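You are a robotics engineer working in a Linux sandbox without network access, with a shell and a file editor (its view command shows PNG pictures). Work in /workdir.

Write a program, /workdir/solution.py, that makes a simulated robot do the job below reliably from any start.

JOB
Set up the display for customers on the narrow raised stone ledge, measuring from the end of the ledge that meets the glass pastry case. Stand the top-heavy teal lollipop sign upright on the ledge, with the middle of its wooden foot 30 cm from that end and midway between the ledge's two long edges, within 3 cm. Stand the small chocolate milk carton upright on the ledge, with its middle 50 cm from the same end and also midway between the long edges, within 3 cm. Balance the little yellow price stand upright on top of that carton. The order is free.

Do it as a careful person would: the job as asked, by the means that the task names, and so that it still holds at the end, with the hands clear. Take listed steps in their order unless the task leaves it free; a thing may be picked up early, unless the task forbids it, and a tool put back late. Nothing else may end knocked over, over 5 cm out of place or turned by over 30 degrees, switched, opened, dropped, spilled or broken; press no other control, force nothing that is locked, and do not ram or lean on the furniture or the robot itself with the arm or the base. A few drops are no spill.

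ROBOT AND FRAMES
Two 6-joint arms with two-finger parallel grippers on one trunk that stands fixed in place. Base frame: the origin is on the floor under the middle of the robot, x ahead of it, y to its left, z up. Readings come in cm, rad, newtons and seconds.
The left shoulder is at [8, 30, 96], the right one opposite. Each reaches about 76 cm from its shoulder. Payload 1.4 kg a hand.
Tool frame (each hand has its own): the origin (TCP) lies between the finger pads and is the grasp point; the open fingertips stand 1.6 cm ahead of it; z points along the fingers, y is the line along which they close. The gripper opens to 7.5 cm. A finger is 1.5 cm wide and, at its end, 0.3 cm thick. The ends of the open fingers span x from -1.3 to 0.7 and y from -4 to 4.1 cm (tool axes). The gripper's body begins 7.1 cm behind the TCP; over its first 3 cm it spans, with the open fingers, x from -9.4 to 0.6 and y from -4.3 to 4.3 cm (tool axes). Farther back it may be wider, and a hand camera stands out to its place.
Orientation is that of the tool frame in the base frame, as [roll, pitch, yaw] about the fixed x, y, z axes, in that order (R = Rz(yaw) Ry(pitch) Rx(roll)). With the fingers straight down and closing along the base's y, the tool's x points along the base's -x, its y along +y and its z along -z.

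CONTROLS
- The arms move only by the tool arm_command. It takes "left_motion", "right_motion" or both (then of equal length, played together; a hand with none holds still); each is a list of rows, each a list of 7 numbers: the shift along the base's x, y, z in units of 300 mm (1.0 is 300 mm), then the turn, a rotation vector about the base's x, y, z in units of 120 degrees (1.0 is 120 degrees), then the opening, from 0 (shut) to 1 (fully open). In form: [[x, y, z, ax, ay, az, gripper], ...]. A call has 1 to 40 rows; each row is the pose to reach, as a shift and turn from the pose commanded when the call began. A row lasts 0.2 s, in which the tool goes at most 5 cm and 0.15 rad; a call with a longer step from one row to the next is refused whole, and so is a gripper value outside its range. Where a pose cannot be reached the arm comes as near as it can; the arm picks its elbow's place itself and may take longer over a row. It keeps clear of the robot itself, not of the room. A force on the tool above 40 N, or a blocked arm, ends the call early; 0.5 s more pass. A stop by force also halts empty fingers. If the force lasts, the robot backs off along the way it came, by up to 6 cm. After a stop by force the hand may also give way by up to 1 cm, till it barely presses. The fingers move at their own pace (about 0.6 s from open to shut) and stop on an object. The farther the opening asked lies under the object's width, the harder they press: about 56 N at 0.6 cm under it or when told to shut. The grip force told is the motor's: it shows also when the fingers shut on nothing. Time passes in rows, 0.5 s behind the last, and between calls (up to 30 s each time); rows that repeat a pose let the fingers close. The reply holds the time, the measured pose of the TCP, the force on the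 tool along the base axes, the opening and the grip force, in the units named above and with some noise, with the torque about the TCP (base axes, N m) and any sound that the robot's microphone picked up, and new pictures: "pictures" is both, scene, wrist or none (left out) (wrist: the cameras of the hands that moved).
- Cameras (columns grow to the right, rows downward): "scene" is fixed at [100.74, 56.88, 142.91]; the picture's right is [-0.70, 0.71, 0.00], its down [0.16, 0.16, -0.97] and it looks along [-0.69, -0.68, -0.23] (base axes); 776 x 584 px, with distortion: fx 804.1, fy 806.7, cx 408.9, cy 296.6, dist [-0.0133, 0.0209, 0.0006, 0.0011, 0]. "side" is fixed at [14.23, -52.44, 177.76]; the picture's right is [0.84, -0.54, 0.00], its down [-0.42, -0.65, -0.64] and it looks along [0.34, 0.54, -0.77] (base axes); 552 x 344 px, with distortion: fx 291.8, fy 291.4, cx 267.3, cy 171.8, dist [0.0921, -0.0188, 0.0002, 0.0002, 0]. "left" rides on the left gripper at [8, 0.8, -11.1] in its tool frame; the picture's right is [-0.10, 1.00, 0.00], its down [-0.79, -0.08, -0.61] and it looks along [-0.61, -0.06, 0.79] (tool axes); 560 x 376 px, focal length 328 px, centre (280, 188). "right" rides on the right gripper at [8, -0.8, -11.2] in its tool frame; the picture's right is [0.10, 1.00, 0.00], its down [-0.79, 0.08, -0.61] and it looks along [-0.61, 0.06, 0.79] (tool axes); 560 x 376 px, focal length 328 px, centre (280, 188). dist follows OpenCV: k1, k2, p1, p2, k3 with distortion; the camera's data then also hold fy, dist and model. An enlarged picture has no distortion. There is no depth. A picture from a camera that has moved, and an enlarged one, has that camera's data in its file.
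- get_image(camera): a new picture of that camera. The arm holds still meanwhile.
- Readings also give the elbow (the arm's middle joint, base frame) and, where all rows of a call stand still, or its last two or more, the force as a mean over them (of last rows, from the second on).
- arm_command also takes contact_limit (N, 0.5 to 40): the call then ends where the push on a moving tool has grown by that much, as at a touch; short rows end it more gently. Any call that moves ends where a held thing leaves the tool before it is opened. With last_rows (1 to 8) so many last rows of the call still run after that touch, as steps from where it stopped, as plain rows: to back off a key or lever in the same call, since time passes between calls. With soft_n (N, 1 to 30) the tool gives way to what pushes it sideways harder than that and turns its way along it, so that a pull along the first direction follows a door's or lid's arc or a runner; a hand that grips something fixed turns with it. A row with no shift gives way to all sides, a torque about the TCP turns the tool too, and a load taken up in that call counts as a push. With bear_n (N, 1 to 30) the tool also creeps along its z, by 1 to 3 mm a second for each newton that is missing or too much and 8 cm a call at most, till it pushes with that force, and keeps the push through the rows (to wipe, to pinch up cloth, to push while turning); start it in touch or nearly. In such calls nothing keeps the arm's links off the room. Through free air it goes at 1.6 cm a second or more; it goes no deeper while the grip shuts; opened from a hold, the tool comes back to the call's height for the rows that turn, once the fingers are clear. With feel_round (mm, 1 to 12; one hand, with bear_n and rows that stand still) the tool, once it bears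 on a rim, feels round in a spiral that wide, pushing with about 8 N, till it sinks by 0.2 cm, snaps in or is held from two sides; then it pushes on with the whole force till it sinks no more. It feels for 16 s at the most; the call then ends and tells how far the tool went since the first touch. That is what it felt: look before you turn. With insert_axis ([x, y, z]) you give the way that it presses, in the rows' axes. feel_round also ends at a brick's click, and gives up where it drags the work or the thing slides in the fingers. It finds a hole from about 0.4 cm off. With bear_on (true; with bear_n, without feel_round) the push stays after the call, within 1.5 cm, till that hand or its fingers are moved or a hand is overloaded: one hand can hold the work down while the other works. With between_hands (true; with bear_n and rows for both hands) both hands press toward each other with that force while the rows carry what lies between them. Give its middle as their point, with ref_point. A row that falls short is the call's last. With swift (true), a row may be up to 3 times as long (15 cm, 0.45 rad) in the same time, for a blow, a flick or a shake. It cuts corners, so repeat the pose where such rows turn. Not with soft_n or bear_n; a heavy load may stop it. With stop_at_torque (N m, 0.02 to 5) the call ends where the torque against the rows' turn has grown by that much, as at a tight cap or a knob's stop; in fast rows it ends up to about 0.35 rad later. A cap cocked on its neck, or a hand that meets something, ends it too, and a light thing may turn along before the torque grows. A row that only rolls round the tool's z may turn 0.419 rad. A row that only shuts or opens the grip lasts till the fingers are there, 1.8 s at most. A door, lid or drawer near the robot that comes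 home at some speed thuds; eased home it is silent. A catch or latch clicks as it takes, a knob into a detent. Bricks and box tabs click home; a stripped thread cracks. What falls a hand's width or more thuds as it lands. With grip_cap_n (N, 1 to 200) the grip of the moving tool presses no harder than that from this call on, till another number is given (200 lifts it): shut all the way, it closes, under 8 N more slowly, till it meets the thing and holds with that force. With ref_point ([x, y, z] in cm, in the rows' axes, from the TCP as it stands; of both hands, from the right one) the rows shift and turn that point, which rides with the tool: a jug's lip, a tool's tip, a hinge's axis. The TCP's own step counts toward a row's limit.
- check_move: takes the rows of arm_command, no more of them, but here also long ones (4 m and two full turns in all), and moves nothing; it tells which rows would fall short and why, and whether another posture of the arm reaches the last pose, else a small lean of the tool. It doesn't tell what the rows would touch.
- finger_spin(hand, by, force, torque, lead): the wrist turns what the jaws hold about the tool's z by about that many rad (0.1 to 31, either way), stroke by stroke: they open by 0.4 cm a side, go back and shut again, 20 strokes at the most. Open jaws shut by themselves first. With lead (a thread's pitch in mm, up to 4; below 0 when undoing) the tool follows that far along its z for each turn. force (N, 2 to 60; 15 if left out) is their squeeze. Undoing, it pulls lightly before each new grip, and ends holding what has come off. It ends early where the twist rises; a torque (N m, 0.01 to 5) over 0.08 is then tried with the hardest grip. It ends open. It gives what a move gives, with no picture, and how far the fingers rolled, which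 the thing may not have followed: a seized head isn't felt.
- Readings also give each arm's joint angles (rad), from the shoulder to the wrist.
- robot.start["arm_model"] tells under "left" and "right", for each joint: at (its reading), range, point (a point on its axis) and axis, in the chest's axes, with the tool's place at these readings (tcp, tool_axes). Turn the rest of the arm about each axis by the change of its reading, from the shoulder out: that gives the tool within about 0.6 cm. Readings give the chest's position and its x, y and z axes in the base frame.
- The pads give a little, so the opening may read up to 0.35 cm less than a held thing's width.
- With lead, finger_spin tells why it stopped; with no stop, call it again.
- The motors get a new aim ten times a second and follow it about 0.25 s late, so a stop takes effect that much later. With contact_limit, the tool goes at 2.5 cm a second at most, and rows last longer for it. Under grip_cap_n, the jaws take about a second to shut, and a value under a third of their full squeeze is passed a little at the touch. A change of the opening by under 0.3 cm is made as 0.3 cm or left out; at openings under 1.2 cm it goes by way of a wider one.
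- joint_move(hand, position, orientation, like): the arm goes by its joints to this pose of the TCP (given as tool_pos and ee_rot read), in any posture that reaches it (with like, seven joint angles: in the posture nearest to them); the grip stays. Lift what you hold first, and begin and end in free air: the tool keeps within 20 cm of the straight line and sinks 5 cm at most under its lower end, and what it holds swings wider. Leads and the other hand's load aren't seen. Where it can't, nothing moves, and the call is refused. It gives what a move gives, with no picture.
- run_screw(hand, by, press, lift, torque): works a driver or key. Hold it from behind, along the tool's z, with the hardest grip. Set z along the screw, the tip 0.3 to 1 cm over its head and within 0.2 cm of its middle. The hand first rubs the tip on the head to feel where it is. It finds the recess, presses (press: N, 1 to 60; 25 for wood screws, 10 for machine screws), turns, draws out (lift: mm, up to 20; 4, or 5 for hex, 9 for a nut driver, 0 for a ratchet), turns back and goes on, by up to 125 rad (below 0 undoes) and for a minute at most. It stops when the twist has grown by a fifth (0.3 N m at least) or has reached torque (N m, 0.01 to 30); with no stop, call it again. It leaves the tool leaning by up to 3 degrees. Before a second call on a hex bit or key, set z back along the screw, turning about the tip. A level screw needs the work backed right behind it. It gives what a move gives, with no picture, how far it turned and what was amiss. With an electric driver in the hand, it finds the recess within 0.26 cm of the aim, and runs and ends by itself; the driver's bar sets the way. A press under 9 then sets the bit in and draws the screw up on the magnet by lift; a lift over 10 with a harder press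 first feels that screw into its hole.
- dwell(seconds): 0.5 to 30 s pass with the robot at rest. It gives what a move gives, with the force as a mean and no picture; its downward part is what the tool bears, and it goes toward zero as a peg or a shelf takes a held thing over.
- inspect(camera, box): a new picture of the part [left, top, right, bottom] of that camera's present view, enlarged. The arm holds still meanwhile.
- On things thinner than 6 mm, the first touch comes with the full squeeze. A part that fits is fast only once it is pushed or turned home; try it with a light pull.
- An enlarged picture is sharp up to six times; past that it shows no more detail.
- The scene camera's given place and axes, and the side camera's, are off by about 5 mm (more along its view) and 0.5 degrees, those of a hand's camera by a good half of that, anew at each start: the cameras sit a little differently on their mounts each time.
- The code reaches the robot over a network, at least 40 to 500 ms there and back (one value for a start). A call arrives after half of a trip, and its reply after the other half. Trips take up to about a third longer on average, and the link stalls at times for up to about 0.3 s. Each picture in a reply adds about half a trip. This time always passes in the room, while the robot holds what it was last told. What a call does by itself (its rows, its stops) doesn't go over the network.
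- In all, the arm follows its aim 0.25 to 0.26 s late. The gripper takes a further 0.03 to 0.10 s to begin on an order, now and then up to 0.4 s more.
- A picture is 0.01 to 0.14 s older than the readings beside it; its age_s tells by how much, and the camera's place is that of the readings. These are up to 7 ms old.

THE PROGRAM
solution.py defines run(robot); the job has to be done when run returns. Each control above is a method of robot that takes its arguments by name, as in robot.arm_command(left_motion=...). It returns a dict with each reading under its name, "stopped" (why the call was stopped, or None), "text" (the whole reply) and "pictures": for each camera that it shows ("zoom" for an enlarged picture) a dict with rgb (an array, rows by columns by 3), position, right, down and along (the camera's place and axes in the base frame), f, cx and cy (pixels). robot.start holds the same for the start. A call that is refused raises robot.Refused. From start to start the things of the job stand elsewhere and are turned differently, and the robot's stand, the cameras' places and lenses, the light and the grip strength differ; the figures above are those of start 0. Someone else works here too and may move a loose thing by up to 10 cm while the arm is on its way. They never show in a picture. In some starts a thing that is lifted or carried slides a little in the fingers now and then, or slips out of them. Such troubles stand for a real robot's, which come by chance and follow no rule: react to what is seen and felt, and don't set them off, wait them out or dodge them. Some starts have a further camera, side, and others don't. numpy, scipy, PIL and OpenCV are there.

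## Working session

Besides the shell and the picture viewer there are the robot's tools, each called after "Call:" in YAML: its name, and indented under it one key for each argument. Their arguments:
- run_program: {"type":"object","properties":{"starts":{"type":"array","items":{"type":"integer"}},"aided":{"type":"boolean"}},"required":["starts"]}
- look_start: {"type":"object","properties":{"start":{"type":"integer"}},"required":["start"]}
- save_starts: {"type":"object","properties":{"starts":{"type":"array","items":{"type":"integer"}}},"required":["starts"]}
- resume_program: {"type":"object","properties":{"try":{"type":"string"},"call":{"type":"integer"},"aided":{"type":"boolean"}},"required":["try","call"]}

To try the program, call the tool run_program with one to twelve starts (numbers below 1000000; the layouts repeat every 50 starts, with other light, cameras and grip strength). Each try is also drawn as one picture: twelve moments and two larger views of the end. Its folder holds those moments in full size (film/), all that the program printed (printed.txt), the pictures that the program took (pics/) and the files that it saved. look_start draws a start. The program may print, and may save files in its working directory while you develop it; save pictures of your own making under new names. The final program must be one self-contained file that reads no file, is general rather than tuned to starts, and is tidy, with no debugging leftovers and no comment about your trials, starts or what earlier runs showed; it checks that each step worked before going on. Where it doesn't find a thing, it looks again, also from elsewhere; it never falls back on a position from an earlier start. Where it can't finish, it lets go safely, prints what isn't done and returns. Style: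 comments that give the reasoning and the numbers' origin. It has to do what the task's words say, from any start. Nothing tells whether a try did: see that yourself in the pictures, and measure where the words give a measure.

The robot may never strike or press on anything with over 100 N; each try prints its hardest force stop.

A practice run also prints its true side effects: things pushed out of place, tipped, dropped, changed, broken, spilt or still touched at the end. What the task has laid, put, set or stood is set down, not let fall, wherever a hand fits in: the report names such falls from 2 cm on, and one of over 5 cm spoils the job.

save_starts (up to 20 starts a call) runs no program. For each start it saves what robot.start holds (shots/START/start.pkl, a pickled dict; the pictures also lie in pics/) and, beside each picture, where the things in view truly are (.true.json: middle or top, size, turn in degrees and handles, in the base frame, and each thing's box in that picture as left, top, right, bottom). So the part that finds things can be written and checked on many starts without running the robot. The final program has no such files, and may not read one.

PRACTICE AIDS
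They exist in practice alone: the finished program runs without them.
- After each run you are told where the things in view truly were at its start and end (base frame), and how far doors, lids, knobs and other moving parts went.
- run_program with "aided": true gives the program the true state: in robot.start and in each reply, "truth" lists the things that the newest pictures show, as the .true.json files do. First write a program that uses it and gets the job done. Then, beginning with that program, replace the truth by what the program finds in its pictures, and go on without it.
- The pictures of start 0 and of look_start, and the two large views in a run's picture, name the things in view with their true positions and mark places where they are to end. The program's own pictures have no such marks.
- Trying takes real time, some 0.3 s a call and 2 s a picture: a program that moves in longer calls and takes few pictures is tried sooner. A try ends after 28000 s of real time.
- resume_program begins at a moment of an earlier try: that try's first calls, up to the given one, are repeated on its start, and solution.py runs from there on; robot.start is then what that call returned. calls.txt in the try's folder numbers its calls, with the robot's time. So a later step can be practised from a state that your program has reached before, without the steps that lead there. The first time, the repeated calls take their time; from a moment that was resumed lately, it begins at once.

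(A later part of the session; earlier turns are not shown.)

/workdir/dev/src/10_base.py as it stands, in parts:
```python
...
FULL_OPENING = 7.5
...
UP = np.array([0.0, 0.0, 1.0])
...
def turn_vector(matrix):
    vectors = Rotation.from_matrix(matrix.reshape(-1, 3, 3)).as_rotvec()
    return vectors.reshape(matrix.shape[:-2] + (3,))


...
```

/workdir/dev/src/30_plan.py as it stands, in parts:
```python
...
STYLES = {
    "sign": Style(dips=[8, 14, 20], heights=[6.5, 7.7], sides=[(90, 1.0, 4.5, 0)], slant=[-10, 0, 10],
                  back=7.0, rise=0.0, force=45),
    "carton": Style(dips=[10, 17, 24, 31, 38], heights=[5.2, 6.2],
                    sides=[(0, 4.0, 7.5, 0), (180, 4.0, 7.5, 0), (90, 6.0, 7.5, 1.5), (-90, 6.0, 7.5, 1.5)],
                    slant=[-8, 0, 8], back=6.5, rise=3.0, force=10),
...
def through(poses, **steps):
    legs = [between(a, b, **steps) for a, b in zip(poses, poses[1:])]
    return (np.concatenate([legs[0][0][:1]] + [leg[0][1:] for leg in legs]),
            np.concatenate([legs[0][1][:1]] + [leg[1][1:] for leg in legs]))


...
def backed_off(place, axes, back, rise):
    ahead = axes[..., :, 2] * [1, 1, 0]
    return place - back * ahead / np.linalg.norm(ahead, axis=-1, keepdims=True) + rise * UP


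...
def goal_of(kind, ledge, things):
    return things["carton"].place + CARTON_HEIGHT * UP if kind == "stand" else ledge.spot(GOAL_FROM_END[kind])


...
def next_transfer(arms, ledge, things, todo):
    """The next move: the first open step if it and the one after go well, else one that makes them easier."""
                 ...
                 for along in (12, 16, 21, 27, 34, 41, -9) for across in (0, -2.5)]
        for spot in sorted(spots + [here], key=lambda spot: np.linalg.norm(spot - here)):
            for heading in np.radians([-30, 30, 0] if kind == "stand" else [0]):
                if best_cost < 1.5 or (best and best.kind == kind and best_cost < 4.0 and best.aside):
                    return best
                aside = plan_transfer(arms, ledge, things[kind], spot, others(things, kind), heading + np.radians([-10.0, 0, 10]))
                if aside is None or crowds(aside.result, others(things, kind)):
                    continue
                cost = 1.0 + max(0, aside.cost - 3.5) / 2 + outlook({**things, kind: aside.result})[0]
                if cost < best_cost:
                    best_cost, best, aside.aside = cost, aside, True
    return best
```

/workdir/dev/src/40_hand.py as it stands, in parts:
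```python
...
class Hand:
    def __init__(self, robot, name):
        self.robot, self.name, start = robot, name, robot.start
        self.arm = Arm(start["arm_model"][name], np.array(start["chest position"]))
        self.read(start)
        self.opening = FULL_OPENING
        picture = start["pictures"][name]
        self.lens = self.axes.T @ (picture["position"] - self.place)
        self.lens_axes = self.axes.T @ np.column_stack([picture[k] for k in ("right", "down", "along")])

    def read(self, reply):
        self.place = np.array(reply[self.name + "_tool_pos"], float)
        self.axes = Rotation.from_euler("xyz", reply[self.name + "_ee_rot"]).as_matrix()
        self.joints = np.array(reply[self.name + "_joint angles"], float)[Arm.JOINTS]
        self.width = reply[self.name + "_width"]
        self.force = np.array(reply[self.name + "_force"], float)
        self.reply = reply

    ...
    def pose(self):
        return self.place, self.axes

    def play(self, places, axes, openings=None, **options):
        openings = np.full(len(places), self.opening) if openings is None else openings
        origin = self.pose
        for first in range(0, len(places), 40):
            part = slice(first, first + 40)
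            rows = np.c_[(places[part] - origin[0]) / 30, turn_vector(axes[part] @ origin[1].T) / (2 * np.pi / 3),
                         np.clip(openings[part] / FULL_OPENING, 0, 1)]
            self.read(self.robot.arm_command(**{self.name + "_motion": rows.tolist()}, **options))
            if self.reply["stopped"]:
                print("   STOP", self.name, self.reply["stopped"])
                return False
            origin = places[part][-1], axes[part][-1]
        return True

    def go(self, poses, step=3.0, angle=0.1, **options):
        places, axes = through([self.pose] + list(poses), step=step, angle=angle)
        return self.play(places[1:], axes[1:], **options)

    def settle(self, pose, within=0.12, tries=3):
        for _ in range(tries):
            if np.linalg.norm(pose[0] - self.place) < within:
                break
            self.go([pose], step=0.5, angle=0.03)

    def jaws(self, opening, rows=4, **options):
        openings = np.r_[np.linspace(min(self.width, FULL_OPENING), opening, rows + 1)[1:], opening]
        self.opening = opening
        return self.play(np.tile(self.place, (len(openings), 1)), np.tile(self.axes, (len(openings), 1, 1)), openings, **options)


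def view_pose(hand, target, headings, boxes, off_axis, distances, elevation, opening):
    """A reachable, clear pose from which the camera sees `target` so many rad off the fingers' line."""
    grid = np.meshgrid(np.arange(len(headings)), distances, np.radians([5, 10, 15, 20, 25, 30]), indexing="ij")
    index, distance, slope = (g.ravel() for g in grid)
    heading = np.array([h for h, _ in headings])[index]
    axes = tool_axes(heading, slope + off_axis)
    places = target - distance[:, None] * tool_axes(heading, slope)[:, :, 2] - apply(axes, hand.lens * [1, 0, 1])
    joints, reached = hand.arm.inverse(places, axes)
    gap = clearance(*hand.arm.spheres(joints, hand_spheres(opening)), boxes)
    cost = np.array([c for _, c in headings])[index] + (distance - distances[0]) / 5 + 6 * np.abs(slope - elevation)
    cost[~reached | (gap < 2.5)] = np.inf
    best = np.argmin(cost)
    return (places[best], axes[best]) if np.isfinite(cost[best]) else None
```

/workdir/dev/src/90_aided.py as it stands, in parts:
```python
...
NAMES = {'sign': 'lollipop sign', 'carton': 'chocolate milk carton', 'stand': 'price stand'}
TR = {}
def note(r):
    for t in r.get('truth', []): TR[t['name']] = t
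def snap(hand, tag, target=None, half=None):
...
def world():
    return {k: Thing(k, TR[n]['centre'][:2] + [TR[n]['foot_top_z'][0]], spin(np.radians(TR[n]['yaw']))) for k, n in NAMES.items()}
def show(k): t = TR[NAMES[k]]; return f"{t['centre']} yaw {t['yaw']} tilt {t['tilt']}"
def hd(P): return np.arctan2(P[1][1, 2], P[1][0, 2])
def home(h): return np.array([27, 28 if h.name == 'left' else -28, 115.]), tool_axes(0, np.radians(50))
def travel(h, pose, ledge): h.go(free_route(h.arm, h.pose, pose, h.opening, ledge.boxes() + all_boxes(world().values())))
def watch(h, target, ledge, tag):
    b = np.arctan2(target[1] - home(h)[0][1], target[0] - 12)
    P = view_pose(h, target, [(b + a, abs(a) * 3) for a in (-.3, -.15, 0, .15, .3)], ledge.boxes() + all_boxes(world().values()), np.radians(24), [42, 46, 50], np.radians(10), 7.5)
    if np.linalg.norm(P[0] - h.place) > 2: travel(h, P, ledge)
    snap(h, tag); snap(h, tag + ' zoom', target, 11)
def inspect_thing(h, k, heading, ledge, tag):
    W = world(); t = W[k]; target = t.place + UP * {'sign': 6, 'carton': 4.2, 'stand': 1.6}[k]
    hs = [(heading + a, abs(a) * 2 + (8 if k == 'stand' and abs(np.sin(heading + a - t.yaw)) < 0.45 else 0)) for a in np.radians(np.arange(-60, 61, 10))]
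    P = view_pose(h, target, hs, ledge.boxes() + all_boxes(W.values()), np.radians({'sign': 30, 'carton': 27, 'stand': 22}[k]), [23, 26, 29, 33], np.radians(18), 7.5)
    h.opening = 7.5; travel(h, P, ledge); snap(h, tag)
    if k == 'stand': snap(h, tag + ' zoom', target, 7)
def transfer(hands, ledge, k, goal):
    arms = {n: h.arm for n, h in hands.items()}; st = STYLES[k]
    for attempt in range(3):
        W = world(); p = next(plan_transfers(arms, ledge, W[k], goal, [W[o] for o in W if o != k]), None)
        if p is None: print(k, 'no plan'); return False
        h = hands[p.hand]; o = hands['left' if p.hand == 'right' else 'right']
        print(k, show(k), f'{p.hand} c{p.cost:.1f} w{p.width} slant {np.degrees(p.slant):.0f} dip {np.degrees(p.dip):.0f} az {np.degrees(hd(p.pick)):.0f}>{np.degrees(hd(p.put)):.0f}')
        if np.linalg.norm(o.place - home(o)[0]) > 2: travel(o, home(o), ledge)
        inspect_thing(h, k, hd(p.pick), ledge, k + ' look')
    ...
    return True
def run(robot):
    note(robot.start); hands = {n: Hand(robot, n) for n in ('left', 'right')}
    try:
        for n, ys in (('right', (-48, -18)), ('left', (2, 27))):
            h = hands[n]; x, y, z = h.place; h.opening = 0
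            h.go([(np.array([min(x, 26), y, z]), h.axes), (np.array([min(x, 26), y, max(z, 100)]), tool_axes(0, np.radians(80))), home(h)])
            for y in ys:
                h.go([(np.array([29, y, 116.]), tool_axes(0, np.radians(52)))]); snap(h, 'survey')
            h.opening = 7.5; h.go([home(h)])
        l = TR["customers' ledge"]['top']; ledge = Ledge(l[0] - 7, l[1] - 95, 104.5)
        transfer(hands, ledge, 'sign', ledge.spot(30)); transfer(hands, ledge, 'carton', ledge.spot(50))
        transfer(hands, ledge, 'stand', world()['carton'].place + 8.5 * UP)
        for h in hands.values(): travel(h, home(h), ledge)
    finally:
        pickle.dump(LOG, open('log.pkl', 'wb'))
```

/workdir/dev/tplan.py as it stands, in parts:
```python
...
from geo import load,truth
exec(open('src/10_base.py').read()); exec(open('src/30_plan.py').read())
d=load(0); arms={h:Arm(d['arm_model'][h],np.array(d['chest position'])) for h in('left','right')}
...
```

```bash
cd /workdir/dev/src; python3 - <<'E'
s=open('30_plan.py').read()
s=s.replace("cost = 1.0 + max(0, aside.cost - 3.5) / 2 +","cost = 1.0 + max(0, aside.cost - 3.5) +")
open('30_plan.py','w').write(s)
s=open('40_hand.py').read()
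a=s.index("    def play(self"); b=s.index("def view_pose")
s=s[:a]+'''    def play(self, places, axes, openings=None, **options):
        openings = np.full(len(places), self.opening) if openings is None else openings
        for first in range(0, len(places), 40):
            part = slice(first, first + 40)
            rows = np.c_[(places[part] - self.aim[0]) / 30, turn_vector(axes[part] @ self.aim[1].T) / (2 * np.pi / 3),
                         np.clip(openings[part] / FULL_OPENING, 0, 1)]
            self.read(self.robot.arm_command(**{self.name + "_motion": rows.tolist()}, **options))
            if self.reply["stopped"]:
                print("   STOP", self.name, self.reply["stopped"], self.reply['clock'], self.place, self.width)
                self.aim = self.pose
                return False
            self.aim = places[part][-1], axes[part][-1]
        return True

    def go(self, poses, step=3.0, angle=0.1, **options):
        places, axes = through([self.aim] + list(poses), step=step, angle=angle)
        return self.play(places[1:], axes[1:], **options)

    def nudge(self, pose, step=0.6, angle=0.03, **options):
        return self.go([(self.aim[0] + pose[0] - self.place, pose[1] @ self.axes.T @ self.aim[1])], step, angle, **options)

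    def settle(self, pose, within=0.12, tries=4):
        for i in range(tries):
            if np.linalg.norm(pose[0] - self.place) < within:
                break
            if not self.nudge(pose): return False
        return True

    def jaws(self, opening, rows=4, **options):
        openings = np.r_[np.linspace(min(self.width, FULL_OPENING), opening, rows + 1)[1:], opening]
        self.opening = opening
        return self.play(np.tile(self.aim[0], (len(openings), 1)), np.tile(self.aim[1], (len(openings), 1, 1)), openings, **options)


'''+s[b:]
s=s.replace("        self.opening = FULL_OPENING\n","        self.opening, self.aim = FULL_OPENING, self.pose\n")
open('40_hand.py','w').write(s)
s=open('90_aided.py').read()
a=s.index("def transfer(hands"); b=s.index("def run(robot)")
s=s[:a]+'''def transfer(hands, ledge, p):
    k = p.kind; st = STYLES[k]; W = world(); goal = p.goal
    h = hands[p.hand]; o = hands['left' if p.hand == 'right' else 'right']
    print(k, '*' * p.aside, show(k), f'{p.hand} c{p.cost:.1f} w{p.width} slant {np.degrees(p.slant):.0f} dip {np.degrees(p.dip):.0f} az {np.degrees(hd(p.pick)):.0f}>{np.degrees(hd(p.put)):.0f}')
    def moved(where):
        for n in W:
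            if np.linalg.norm(world()[n].place - W[n].place) > 0.5: print('  MOVED at', where, n, W[n].place, '->', show(n), h.reply['clock']); return True
    if np.linalg.norm(o.place - home(o)[0]) > 2: travel(o, home(o), ledge)
    inspect_thing(h, k, hd(p.pick), ledge, k + ' look')
    if moved('look'): return
    pre = backed_off(*p.pick, st.back, st.rise), p.pick[1]
    h.opening = p.opening; travel(h, pre, ledge); h.settle(pre, 0.25); snap(h, k + ' pre')
    if moved('pre'): return
    h.nudge(p.pick, 1.0); h.settle(p.pick); snap(h, k + ' at')
    if moved('grip'): h.go([pre]); return
    h.jaws(p.width + 1.2 if p.width + 1.2 < p.opening else p.opening, grip_cap_n=st.force); h.jaws(0, rows=6); note(h.robot.get_image(camera=h.name))
    w = h.width; out = f'  w {h.width} f {h.reply[h.name + "_grip_force"]} {show(k)}'
    ok = h.nudge(p.way[1], 0.8) and h.settle(p.way[1], 0.4); snap(h, k + ' lifted'); out += f' | up w {h.width} {show(k)}'
    ok = ok and h.nudge(p.way[2], 1.5, 0.06) and h.settle(p.way[2], 0.3); snap(h, k + ' over'); print(out, f'| over w {h.width} {show(k)}')
    if not ok:
        h.jaws(p.opening); h.go([(backed_off(*h.pose, 8, 3), h.axes)]); inspect_thing(h, k, hd(h.pose), ledge, k + ' dropped'); print('  dropped', show(k)); return
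    hover = p.put[0] + 1.3 * UP, p.put[1]
    h.nudge(hover); 
    if k == 'stand' and not p.aside: watch(o, goal + 1.0 * UP, ledge, k + ' watch')
    zs = []
    for i in range(12):
        z = h.place[2]; h.go([(h.aim[0] - 0.35 * UP, h.aim[1])], 0.18); zs.append(round(h.place[2] - p.put[0][2], 2))
        if z - h.place[2] < 0.1 and h.aim[0][2] < p.put[0][2] - 0.1: break
    snap(h, k + ' down'); print('  down', *zs, 'aim', (h.aim[0] - p.put[0]).round(1), h.width, show(k))
    h.go([(np.r_[h.aim[0][:2], h.place[2] - 0.1], h.aim[1])], 0.3)
    h.jaws(p.width + 0.3, rows=2); h.jaws(p.width + 1.0, rows=4); h.jaws(p.opening)
    h.go([(backed_off(*p.put, st.back, st.rise), p.put[1])], step=1.0)
    inspect_thing(h, k, hd(p.put), ledge, k + ' after'); print('  after', show(k), 'goal', goal)
'''+s[b:]
a=s.index("        transfer(hands, ledge, 'sign'"); b=s.index("        for h in hands.values(): travel")
s=s[:a]+'''        for it in range(9):
            W = world()
            if any(TR[n]['tilt'] > 10 for n in NAMES.values()): print('FALLEN'); break
            todo = [k for k in W if np.linalg.norm(W[k].place - goal_of(k, ledge, W)) > 2]
            if 'carton' in todo and 'stand' not in todo: todo.append('stand')
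            if not todo: print('DONE'); break
            p = next_transfer({n: h.arm for n, h in hands.items()}, ledge, W, todo)
            if p is None: print('no plan'); break
            transfer(hands, ledge, p)
'''+s[b:]
s=s.replace("snap(h, 'survey')","snap(h, 'survey')\n            print('shut', h.width, end=' ')")
open('90_aided.py','w').write(s)
E
cat 10_base.py 30_plan.py 40_hand.py 90_aided.py > ../../solution.py
```

```text
(no output)
```

Call:
run_program:
  starts: [0,1,2,3,12,14]
  aided: true

```text
start 0: the program ran to its end; ended at 135 s after 104 calls; force stops 0; side effects: price milk tipped; picture: runs/006_start0/film.png
truly, at the start (base frame, cm): lollipop sign middle [50.0, -18.2, 116.9], turned -90.0 degrees; customers' ledge top [51.2, 36.2, 104.5], turned -90.0 degrees; chocolate milk carton middle [51.3, 14.8, 108.7], turned 113.0 degrees; price stand middle [51.1, 0.5, 106.1], turned 92.0 degrees; tumbler middle [65.0, 21.0, 94.6], turned -90.0 degrees; espresso cup middle [70.5, 31.0, 92.8], turned 10.0 degrees; steel milk jug middle [65.5, 9.5, 95.5], turned 0.0 degrees
truly, at the end (base frame, cm): lollipop sign middle [51.5, -29.0, 116.9], turned -91.0 degrees; customers' ledge top [51.2, 36.2, 104.5], turned -90.0 degrees; chocolate milk carton middle [54.4, 14.7, 108.7], turned 107.0 degrees; price stand middle [52.5, 1.8, 105.1], turned 141.0 degrees
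shut 0.0 shut 0.0 sign  [50.0, -18.2, 116.9] yaw -90.0 tilt 0 right c3.4 w1.0 slant 0 dip 8 az 0>0
  w 0.86 f 41.0 [50.1, -17.7, 117.2] yaw -92.0 tilt 5 | up w 0.86 [50.3, -17.8, 118.9] yaw -92.0 tilt 6 | over w 0.86 [51.2, -28.5, 119.1] yaw -91.0 tilt 4
  down 0.78 0.66 0.3 0.18 0.13 0.15 0.2 0.22 0.2 0.23 aim [-0.1 -0.1 -0.4] 0.86 [50.8, -28.6, 117.3] yaw -91.0 tilt 5
  after [51.5, -29.0, 116.9] yaw -91.0 tilt 0 goal [ 51.2 -28.8 104.5]
stand * [51.1, 0.5, 106.1] yaw 92.0 tilt 0 left c5.6 w0.3 slant 20 dip 37 az -68>-40
  MOVED at pre carton [ 51.3  14.8 104.5] -> [54.1, 14.6, 108.7] yaw 110.0 tilt 0 83.0
stand * [51.1, 0.5, 106.1] yaw 92.0 tilt 0 left c4.8 w0.3 slant 20 dip 37 az -68>-40
  w 0.18 f 9.4 [51.0, 0.2, 106.1] yaw 114.0 tilt 1 | up w 0.18 [50.7, 0.4, 108.4] yaw 114.0 tilt 1 | over w 0.18 [51.1, 0.2, 107.9] yaw 141.0 tilt 0
  down 1.36 0.91 0.6 0.2 0.0 0.01 0.01 0.02 aim [ 0.5 -7.9 -0.3] 0.18 [51.2, 0.1, 106.2] yaw 141.0 tilt 2
  after [52.5, 1.8, 105.1] yaw 141.0 tilt 90 goal [ 51.1   0.5 104.5]
FALLEN

start 1: the program ran to its end; ended at 227 s after 176 calls; force stops 0; side effects: none; picture: runs/006_start1/film.png
truly, at the start (base frame, cm): lollipop sign middle [60.9, -0.3, 116.9], turned -90.0 degrees; customers' ledge top [56.2, 46.2, 104.5], turned -90.0 degrees; chocolate milk carton middle [55.9, 22.6, 108.7], turned 8.0 degrees; price stand middle [58.8, 17.2, 106.1], turned 21.0 degrees; tumbler middle [70.0, 31.0, 94.6], turned -90.0 degrees; steel milk jug middle [70.5, 19.5, 95.5], turned 0.0 degrees; sugar pourer middle [68.5, 8.5, 96.7], turned -90.0 degrees
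truly, at the end (base frame, cm): lollipop sign middle [56.7, -18.5, 116.9], turned -90.0 degrees; customers' ledge top [56.2, 46.2, 104.5], turned -90.0 degrees; chocolate milk carton middle [56.9, 1.5, 108.7], turned -43.0 degrees; price stand middle [57.1, 3.1, 114.6], turned -53.0 degrees
shut 0.0 shut 0.0 sign  [60.9, -0.3, 116.9] yaw -90.0 tilt 0 right c6.0 w1.0 slant 0 dip 14 az 0>0
  w 0.95 f 36.9 [60.9, -0.1, 117.0] yaw -90.0 tilt 0 | up w 0.95 [61.0, 0.1, 118.5] yaw -89.0 tilt 1 | over w 0.95 [56.3, -18.7, 118.8] yaw -90.0 tilt 2
  down 1.2 0.73 0.55 0.18 0.13 0.17 0.21 0.17 0.19 0.21 aim [ 0.1 -0.1 -0.1] 0.95 [56.0, -18.9, 117.2] yaw -90.0 tilt 4
  after [56.7, -18.5, 116.9] yaw -90.0 tilt 0 goal [ 56.2 -18.8 104.5]
carton  [55.9, 22.6, 108.7] yaw 8.0 tilt 0 left c0.1 w4.0 slant 0 dip 24 az 8>0
  w 4.03 f 14.2 [55.9, 22.7, 108.7] yaw 9.0 tilt 0 | up w 4.03 [56.1, 22.6, 113.5] yaw 8.0 tilt 1 | over w 3.99 [56.0, 1.4, 113.5] yaw -1.0 tilt 3
  down 0.57 0.56 0.51 0.54 0.54 0.52 0.42 0.34 0.27 0.24 aim [ 0.6 -8.  -0.1] 3.99 [56.6, 1.3, 108.8] yaw -1.0 tilt 1
  after [54.8, 4.5, 108.7] yaw -45.0 tilt 0 goal [ 56.2   1.2 104.5]
carton  [54.8, 4.5, 108.7] yaw -45.0 tilt 0 left c0.0 w4.0 slant 0 dip 31 az -45>-40
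  w 4.03 f 12.5 [55.1, 4.7, 108.9] yaw -45.0 tilt 4 | up w 3.99 [55.4, 4.9, 111.2] yaw -45.0 tilt 3 | over w 3.99 [56.6, 1.8, 111.0] yaw -40.0 tilt 2
  down -0.03 -0.07 -0.13 -0.17 -0.18 -0.23 -0.24 -0.26 -0.27 -0.27 aim [ 0.9 -8.2 -0.3] 3.99 [57.1, 1.4, 108.8] yaw -41.0 tilt 2
  after [57.0, 1.3, 108.7] yaw -41.0 tilt 0 goal [ 56.2   1.2 104.5]
stand  [58.8, 17.2, 106.1] yaw 21.0 tilt 0 left c1.1 w0.3 slant -10 dip 14 az 11>-40
  w 1.14 f 11.2 [58.8, 17.4, 106.1] yaw 7.0 tilt 1 | up w 1.14 [58.7, 17.4, 116.3] yaw 7.0 tilt 1 | over w 1.1 [56.8, 2.8, 116.0] yaw -42.0 tilt 7
  down 0.68 0.64 0.55 0.52 aim [ 0.4 -8.2 -0.2] 1.1 [57.1, 2.3, 114.6] yaw -42.0 tilt 4
  after [57.1, 3.1, 114.6] yaw -53.0 tilt 0 goal [ 57.    1.3 113. ]
DONE

start 2: the program ran to its end; ended at 158 s after 135 calls; force stops 0; side effects: none; picture: runs/006_start2/film.png
truly, at the start (base frame, cm): lollipop sign middle [50.1, -20.0, 116.9], turned -90.0 degrees; customers' ledge top [51.2, 36.2, 104.5], turned -90.0 degrees; chocolate milk carton middle [47.0, 18.7, 108.7], turned 38.0 degrees; price stand middle [50.2, -0.2, 106.1], turned 179.0 degrees; tumbler middle [65.0, 21.0, 94.6], turned -90.0 degrees; espresso cup middle [70.5, 31.0, 92.8], turned 10.0 degrees; steel milk jug middle [65.5, 9.5, 95.5], turned 0.0 degrees
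truly, at the end (base frame, cm): lollipop sign middle [51.2, -28.8, 116.9], turned -87.0 degrees; customers' ledge top [51.2, 36.2, 104.5], turned -90.0 degrees; chocolate milk carton middle [51.3, -8.8, 108.7], turned 41.0 degrees; price stand middle [51.7, -9.3, 114.6], turned -139.0 degrees
shut 0.0 shut 0.0 sign  [50.1, -20.0, 116.9] yaw -90.0 tilt 0 right c3.4 w1.0 slant 0 dip 8 az 0>0
  w 0.87 f 41.2 [50.1, -19.7, 117.1] yaw -91.0 tilt 2 | up w 0.87 [50.1, -19.7, 118.3] yaw -91.0 tilt 3 | over w 0.87 [51.1, -28.6, 118.7] yaw -91.0 tilt 1
  down 0.99 0.63 0.47 0.42 0.44 0.45 0.47 0.47 0.46 aim [ 0.  -0.  -0.2] 0.86 [50.9, -28.6, 117.1] yaw -89.0 tilt 2
  after [51.2, -28.8, 116.9] yaw -87.0 tilt 0 goal [ 51.2 -28.8 104.5]
carton  [47.0, 18.7, 108.7] yaw 38.0 tilt 0 right c0.1 w4.0 slant 0 dip 17 az 38>40
  w 4.05 f 12.0 [47.1, 18.7, 108.8] yaw 38.0 tilt 0 | up w 3.99 [47.2, 18.6, 114.0] yaw 39.0 tilt 3 | over w 3.99 [51.2, -8.9, 114.3] yaw 41.0 tilt 2
  down 1.5 1.12 0.69 0.37 0.03 -0.24 -0.34 -0.33 -0.34 -0.4 -0.45 -0.46 aim [-0.1  0.  -0. ] 3.99 [51.2, -8.8, 108.9] yaw 41.0 tilt 2
  after [51.3, -8.8, 108.7] yaw 41.0 tilt 0 goal [ 51.2  -8.8 104.5]
stand  [50.2, -0.2, 106.1] yaw 179.0 tilt 0 right c0.7 w0.3 slant 0 dip 14 az -1>40
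  w 0.18 f 9.2 [50.2, -0.8, 106.1] yaw 180.0 tilt 3 | up w 0.18 [50.1, -0.8, 116.8] yaw 180.0 tilt 3 | over w 0.18 [51.6, -9.2, 116.9] yaw -139.0 tilt 1
  down 1.34 1.08 0.79 0.43 0.18 -0.15 -0.18 aim [-0.2 -0.1 -0.2] 0.18 [51.7, -9.2, 114.6] yaw -139.0 tilt 1
  after [51.7, -9.3, 114.6] yaw -139.0 tilt 0 goal [ 51.3  -8.8 113. ]
DONE

start 3: the program ran to its end; ended at 300 s after 214 calls; force stops 0; side effects: price milk tipped; picture: runs/006_start3/film.png
truly, at the start (base frame, cm): lollipop sign middle [48.4, -9.9, 116.9], turned -90.0 degrees; customers' ledge top [46.2, 41.2, 104.5], turned -90.0 degrees; chocolate milk carton middle [43.7, 10.0, 108.7], turned -127.0 degrees; price stand middle [45.5, 2.6, 106.1], turned -175.0 degrees; sandwich press plug middle [52.3, 48.0, 97.5], turned 90.0 degrees; tumbler middle [60.0, 26.0, 94.6], turned -90.0 degrees; steel milk jug middle [60.5, 14.5, 95.5], turned 0.0 degrees; espresso cup middle [65.5, 36.0, 92.8], turned 10.0 degrees; sandwich press cord middle [57.2, 53.9, 91.0]; sugar pourer middle [58.5, 3.5, 96.7], turned -90.0 degrees
truly, at the end (base frame, cm): lollipop sign middle [46.5, -23.9, 116.9], turned -90.0 degrees; customers' ledge top [46.2, 41.2, 104.5], turned -90.0 degrees; chocolate milk carton middle [47.5, -3.3, 108.7], turned 139.0 degrees; price stand middle [70.6, -2.3, 90.1], turned 11.0 degrees; sandwich press plug middle [52.3, 48.0, 97.5], turned 90.0 degrees; tumbler middle [60.0, 26.0, 94.6], turned -90.0 degrees; sandwich press cord middle [57.2, 53.9, 91.0]; steel milk jug middle [60.5, 14.5, 95.5], turned 0.0 degrees; espresso cup middle [65.5, 36.0, 92.8], turned 10.0 degrees
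shut 0.0 shut 0.0 sign  [48.4, -9.9, 116.9] yaw -90.0 tilt 0 right c3.4 w1.0 slant 0 dip 8 az 0>0
  w 0.85 f 41.1 [48.5, -9.3, 117.2] yaw -91.0 tilt 5 | up w 0.85 [48.7, -9.3, 118.6] yaw -91.0 tilt 6 | over w 0.85 [46.1, -23.4, 118.9] yaw -91.0 tilt 4
  down 1.31 0.82 0.58 0.26 0.22 0.19 0.17 0.19 0.22 aim [ 0.3 -0.1 -0.4] 0.84 [46.1, -23.4, 117.2] yaw -90.0 tilt 3
  after [46.5, -23.9, 116.9] yaw -90.0 tilt 0 goal [ 46.2 -23.8 104.5]
stand * [45.5, 2.6, 106.1] yaw -175.0 tilt 0 left c6.0 w0.3 slant 10 dip 14 az 15>-40
  MOVED at pre carton [ 43.7  10.  104.5] -> [45.4, 8.5, 108.7] yaw -92.0 tilt 0 81.8
carton * [45.4, 8.5, 108.7] yaw -92.0 tilt 0 right c1.3 w4.0 slant 0 dip 24 az 88>10
  w 4.03 f 13.4 [46.0, 8.5, 108.8] yaw -93.0 tilt 0 | up w 4.0 [43.0, 8.3, 110.6] yaw -93.0 tilt 0 | over w 4.0 [43.1, 8.0, 110.7] yaw -170.0 tilt 6
  down 1.07 0.7 0.17 0.11 0.11 0.06 0.04 0.01 aim [ 0.3  0.1 -0.3] 3.99 [46.1, 8.4, 108.9] yaw -169.0 tilt 3
  after [46.2, 8.2, 108.7] yaw -169.0 tilt 0 goal [ 45.4   8.5 104.5]
carton  [46.2, 8.2, 108.7] yaw -169.0 tilt 0 left c0.1 w4.0 slant 0 dip 31 az 11>0
  w 4.12 f 8.1 [46.2, 8.3, 108.9] yaw -170.0 tilt 4 | up w 3.99 [43.2, 9.0, 113.9] yaw -171.0 tilt 8 | over w 3.99 [43.2, -2.7, 113.7] yaw 178.0 tilt 8
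  down 0.64 0.63 0.61 0.48 0.46 0.41 0.41 0.4 aim [ 0.5 -8.  -0.3] 3.99 [46.0, -3.4, 108.9] yaw 178.0 tilt 6
  after [44.4, 0.4, 108.7] yaw 135.0 tilt 0 goal [ 46.2  -3.8 104.5]
carton  [44.4, 0.4, 108.7] yaw 135.0 tilt 0 left c0.0 w4.0 slant 0 dip 31 az -45>-40
  w 4.12 f 8.4 [44.6, 0.7, 108.8] yaw 135.0 tilt 1 | up w 3.99 [44.9, 0.9, 113.8] yaw 133.0 tilt 5 | over w 3.99 [47.0, -3.2, 114.1] yaw 138.0 tilt 7
  down 0.27 0.29 0.3 0.3 0.27 0.21 0.13 0.12 -0.04 -0.05 aim [ 0.7 -8.1 -0.3] 3.99 [47.2, -3.6, 108.9] yaw 139.0 tilt 5
  after [47.5, -3.3, 108.7] yaw 139.0 tilt 0 goal [ 46.2  -3.8 104.5]
stand  [45.8, 4.6, 106.1] yaw 163.0 tilt 0 left c1.9 w0.3 slant -20 dip 14 az -37>-40
  w 0.18 f 9.1 [45.9, 4.8, 106.1] yaw 143.0 tilt 5 | up w 0.18 [45.6, 4.7, 116.2] yaw 142.0 tilt 4 | over w 0.18 [47.5, -2.9, 116.5] yaw 140.0 tilt 5
  down 0.7 0.5 0.47 0.45 0.44 aim [ 0.4 -8.  -0.4] 0.18 [47.8, -3.3, 114.6] yaw 140.0 tilt 5
  after [70.6, -2.3, 90.1] yaw 11.0 tilt 108 goal [ 47.5  -3.3 113. ]
FALLEN

start 12: the program ran to its end; ended at 219 s after 131 calls; force stops 0; side effects: price milk tipped; picture: runs/006_start12/film.png
truly, at the start (base frame, cm): lollipop sign middle [55.3, -4.6, 116.9], turned -90.0 degrees; customers' ledge top [56.2, 41.2, 104.5], turned -90.0 degrees; chocolate milk carton middle [56.2, 32.7, 108.7], turned -152.0 degrees; price stand middle [55.9, 16.6, 106.1], turned -107.0 degrees; tumbler middle [70.0, 26.0, 94.6], turned -90.0 degrees; steel milk jug middle [70.5, 14.5, 95.5], turned 0.0 degrees; espresso cup middle [75.5, 36.0, 92.8], turned 10.0 degrees
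truly, at the end (base frame, cm): lollipop sign middle [56.4, -23.8, 116.9], turned -89.0 degrees; customers' ledge top [56.2, 41.2, 104.5], turned -90.0 degrees; chocolate milk carton middle [54.5, -1.5, 108.7], turned 131.0 degrees; price stand middle [55.1, 17.8, 105.1], turned -140.0 degrees
shut 0.0 shut 0.0 sign  [55.3, -4.6, 116.9] yaw -90.0 tilt 0 right c3.4 w1.0 slant 0 dip 8 az 0>0
  w 0.94 f 42.6 [55.4, -4.5, 117.0] yaw -90.0 tilt 0 | up w 0.89 [55.2, -4.5, 117.3] yaw -89.0 tilt 1 | over w 0.89 [55.5, -23.7, 118.0] yaw -88.0 tilt 1
  down 1.43 1.13 1.09 1.04 1.07 1.05 1.08 1.08 1.09 1.1 1.11 aim [ 0.  -0.1 -0.4] 0.89 [55.3, -23.8, 117.2] yaw -89.0 tilt 6
  after [56.4, -23.8, 116.9] yaw -89.0 tilt 0 goal [ 56.2 -23.8 104.5]
carton  [56.2, 32.7, 108.7] yaw -152.0 tilt 0 left c0.3 w4.0 slant 0 dip 24 az 28>-10
  w 4.08 f 9.8 [56.2, 32.4, 108.8] yaw -149.0 tilt 0 | up w 4.04 [52.8, 32.5, 113.3] yaw -151.0 tilt 3 | over w 3.99 [53.1, -3.8, 112.8] yaw 170.0 tilt 7
  down 1.41 1.41 1.32 1.29 1.19 1.09 1.07 1.01 0.97 0.85 0.82 aim [ 0.7 -8.  -0.6] 3.99 [56.2, -4.1, 108.8] yaw 170.0 tilt 3
  after [54.5, -1.5, 108.7] yaw 131.0 tilt 0 goal [ 56.2  -3.8 104.5]
stand * [55.9, 16.6, 106.1] yaw -107.0 tilt 0 left c4.7 w0.3 slant -30 dip 20 az 43>40
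  w 0.16 f 11.3 [56.4, 16.1, 106.1] yaw -137.0 tilt 1 | up w 0.16 [56.3, 16.2, 108.1] yaw -137.0 tilt 1 | over w 0.16 [56.3, 16.1, 108.1] yaw -140.0 tilt 1
  down 1.38 0.82 0.41 0.19 0.18 0.18 0.18 aim [ 0.4 -7.5 -0.1] 0.16 [56.4, 16.2, 106.2] yaw -140.0 tilt 2
  after [55.1, 17.8, 105.1] yaw -140.0 tilt 90 goal [ 55.9  16.6 104.5]
FALLEN

start 14: the program ran to its end; ended at 190 s after 145 calls; force stops 0; side effects: none; picture: runs/006_start14/film.png
truly, at the start (base frame, cm): lollipop sign middle [53.2, -14.2, 116.9], turned -90.0 degrees; customers' ledge top [51.2, 31.2, 104.5], turned -90.0 degrees; chocolate milk carton middle [51.9, 22.8, 108.7], turned 37.0 degrees; price stand middle [52.3, 1.2, 106.1], turned -59.0 degrees; sandwich press plug middle [57.3, 38.0, 97.5], turned 90.0 degrees; sandwich press cord middle [62.2, 43.9, 91.0]; tumbler middle [65.0, 16.0, 94.6], turned -90.0 degrees; espresso cup middle [70.5, 26.0, 92.8], turned 10.0 degrees; sugar pourer middle [63.5, -6.5, 96.7], turned -90.0 degrees
truly, at the end (base frame, cm): lollipop sign middle [51.5, -34.0, 117.0], turned -90.0 degrees; customers' ledge top [51.2, 31.2, 104.5], turned -90.0 degrees; chocolate milk carton middle [51.0, -13.6, 108.7], turned 35.0 degrees; price stand middle [51.2, -12.7, 114.6], turned -40.0 degrees; sandwich press plug middle [57.3, 38.0, 97.5], turned 90.0 degrees; sandwich press cord middle [62.2, 43.9, 91.0]
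shut 0.0 shut 0.0 sign  [53.2, -14.2, 116.9] yaw -90.0 tilt 0 right c3.4 w1.0 slant 0 dip 8 az 0>0
  w 0.87 f 40.0 [53.2, -14.1, 117.0] yaw -90.0 tilt 1 | up w 0.87 [53.3, -14.1, 119.2] yaw -90.0 tilt 2 | over w 0.87 [51.2, -33.8, 118.6] yaw -90.0 tilt 1
  down 1.0 0.98 0.56 0.26 0.23 0.27 0.29 0.29 0.31 aim [ 0.  -0.  -0.1] 0.87 [51.0, -33.9, 117.1] yaw -90.0 tilt 3
  after [51.5, -34.0, 117.0] yaw -90.0 tilt 0 goal [ 51.2 -33.8 104.5]
carton  [51.9, 22.8, 108.7] yaw 37.0 tilt 0 left c0.5 w4.0 slant 0 dip 24 az 37>-40
  MOVED at pre carton [ 51.9  22.8 104.5] -> [51.7, 21.8, 108.7] yaw 56.0 tilt 0 80.4
carton  [51.7, 21.8, 108.7] yaw 56.0 tilt 0 left c1.6 w6.0 slant 0 dip 24 az -34>-40
  w 6.04 f 11.7 [51.7, 21.9, 108.8] yaw 57.0 tilt 0 | up w 6.0 [48.5, 22.0, 113.4] yaw 55.0 tilt 2 | over w 6.0 [48.0, -13.9, 113.3] yaw 49.0 tilt 3
  down 0.79 0.77 0.76 0.73 0.71 0.73 0.69 0.62 0.59 0.57 aim [ 0.7 -8.  -0.1] 6.0 [51.1, -14.4, 108.8] yaw 49.0 tilt 1
  after [51.0, -13.6, 108.7] yaw 35.0 tilt 0 goal [ 51.2 -13.8 104.5]
stand  [52.3, 1.2, 106.1] yaw -59.0 tilt 0 left c3.9 w0.3 slant 30 dip 14 az -29>-30
  w 0.15 f 9.1 [52.3, 1.5, 106.2] yaw -30.0 tilt 2 | up w 0.15 [52.2, 1.8, 116.4] yaw -29.0 tilt 2 | over w 0.15 [51.2, -13.2, 116.1] yaw -30.0 tilt 2
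  down 1.16 0.82 0.42 0.31 0.29 0.29 0.26 0.27 0.31 aim [ 0.2 -7.6 -0.2] 0.15 [51.1, -13.2, 114.7] yaw -30.0 tilt 3
  after [51.2, -12.7, 114.6] yaw -40.0 tilt 0 goal [ 51.  -13.6 113. ]
DONE
```

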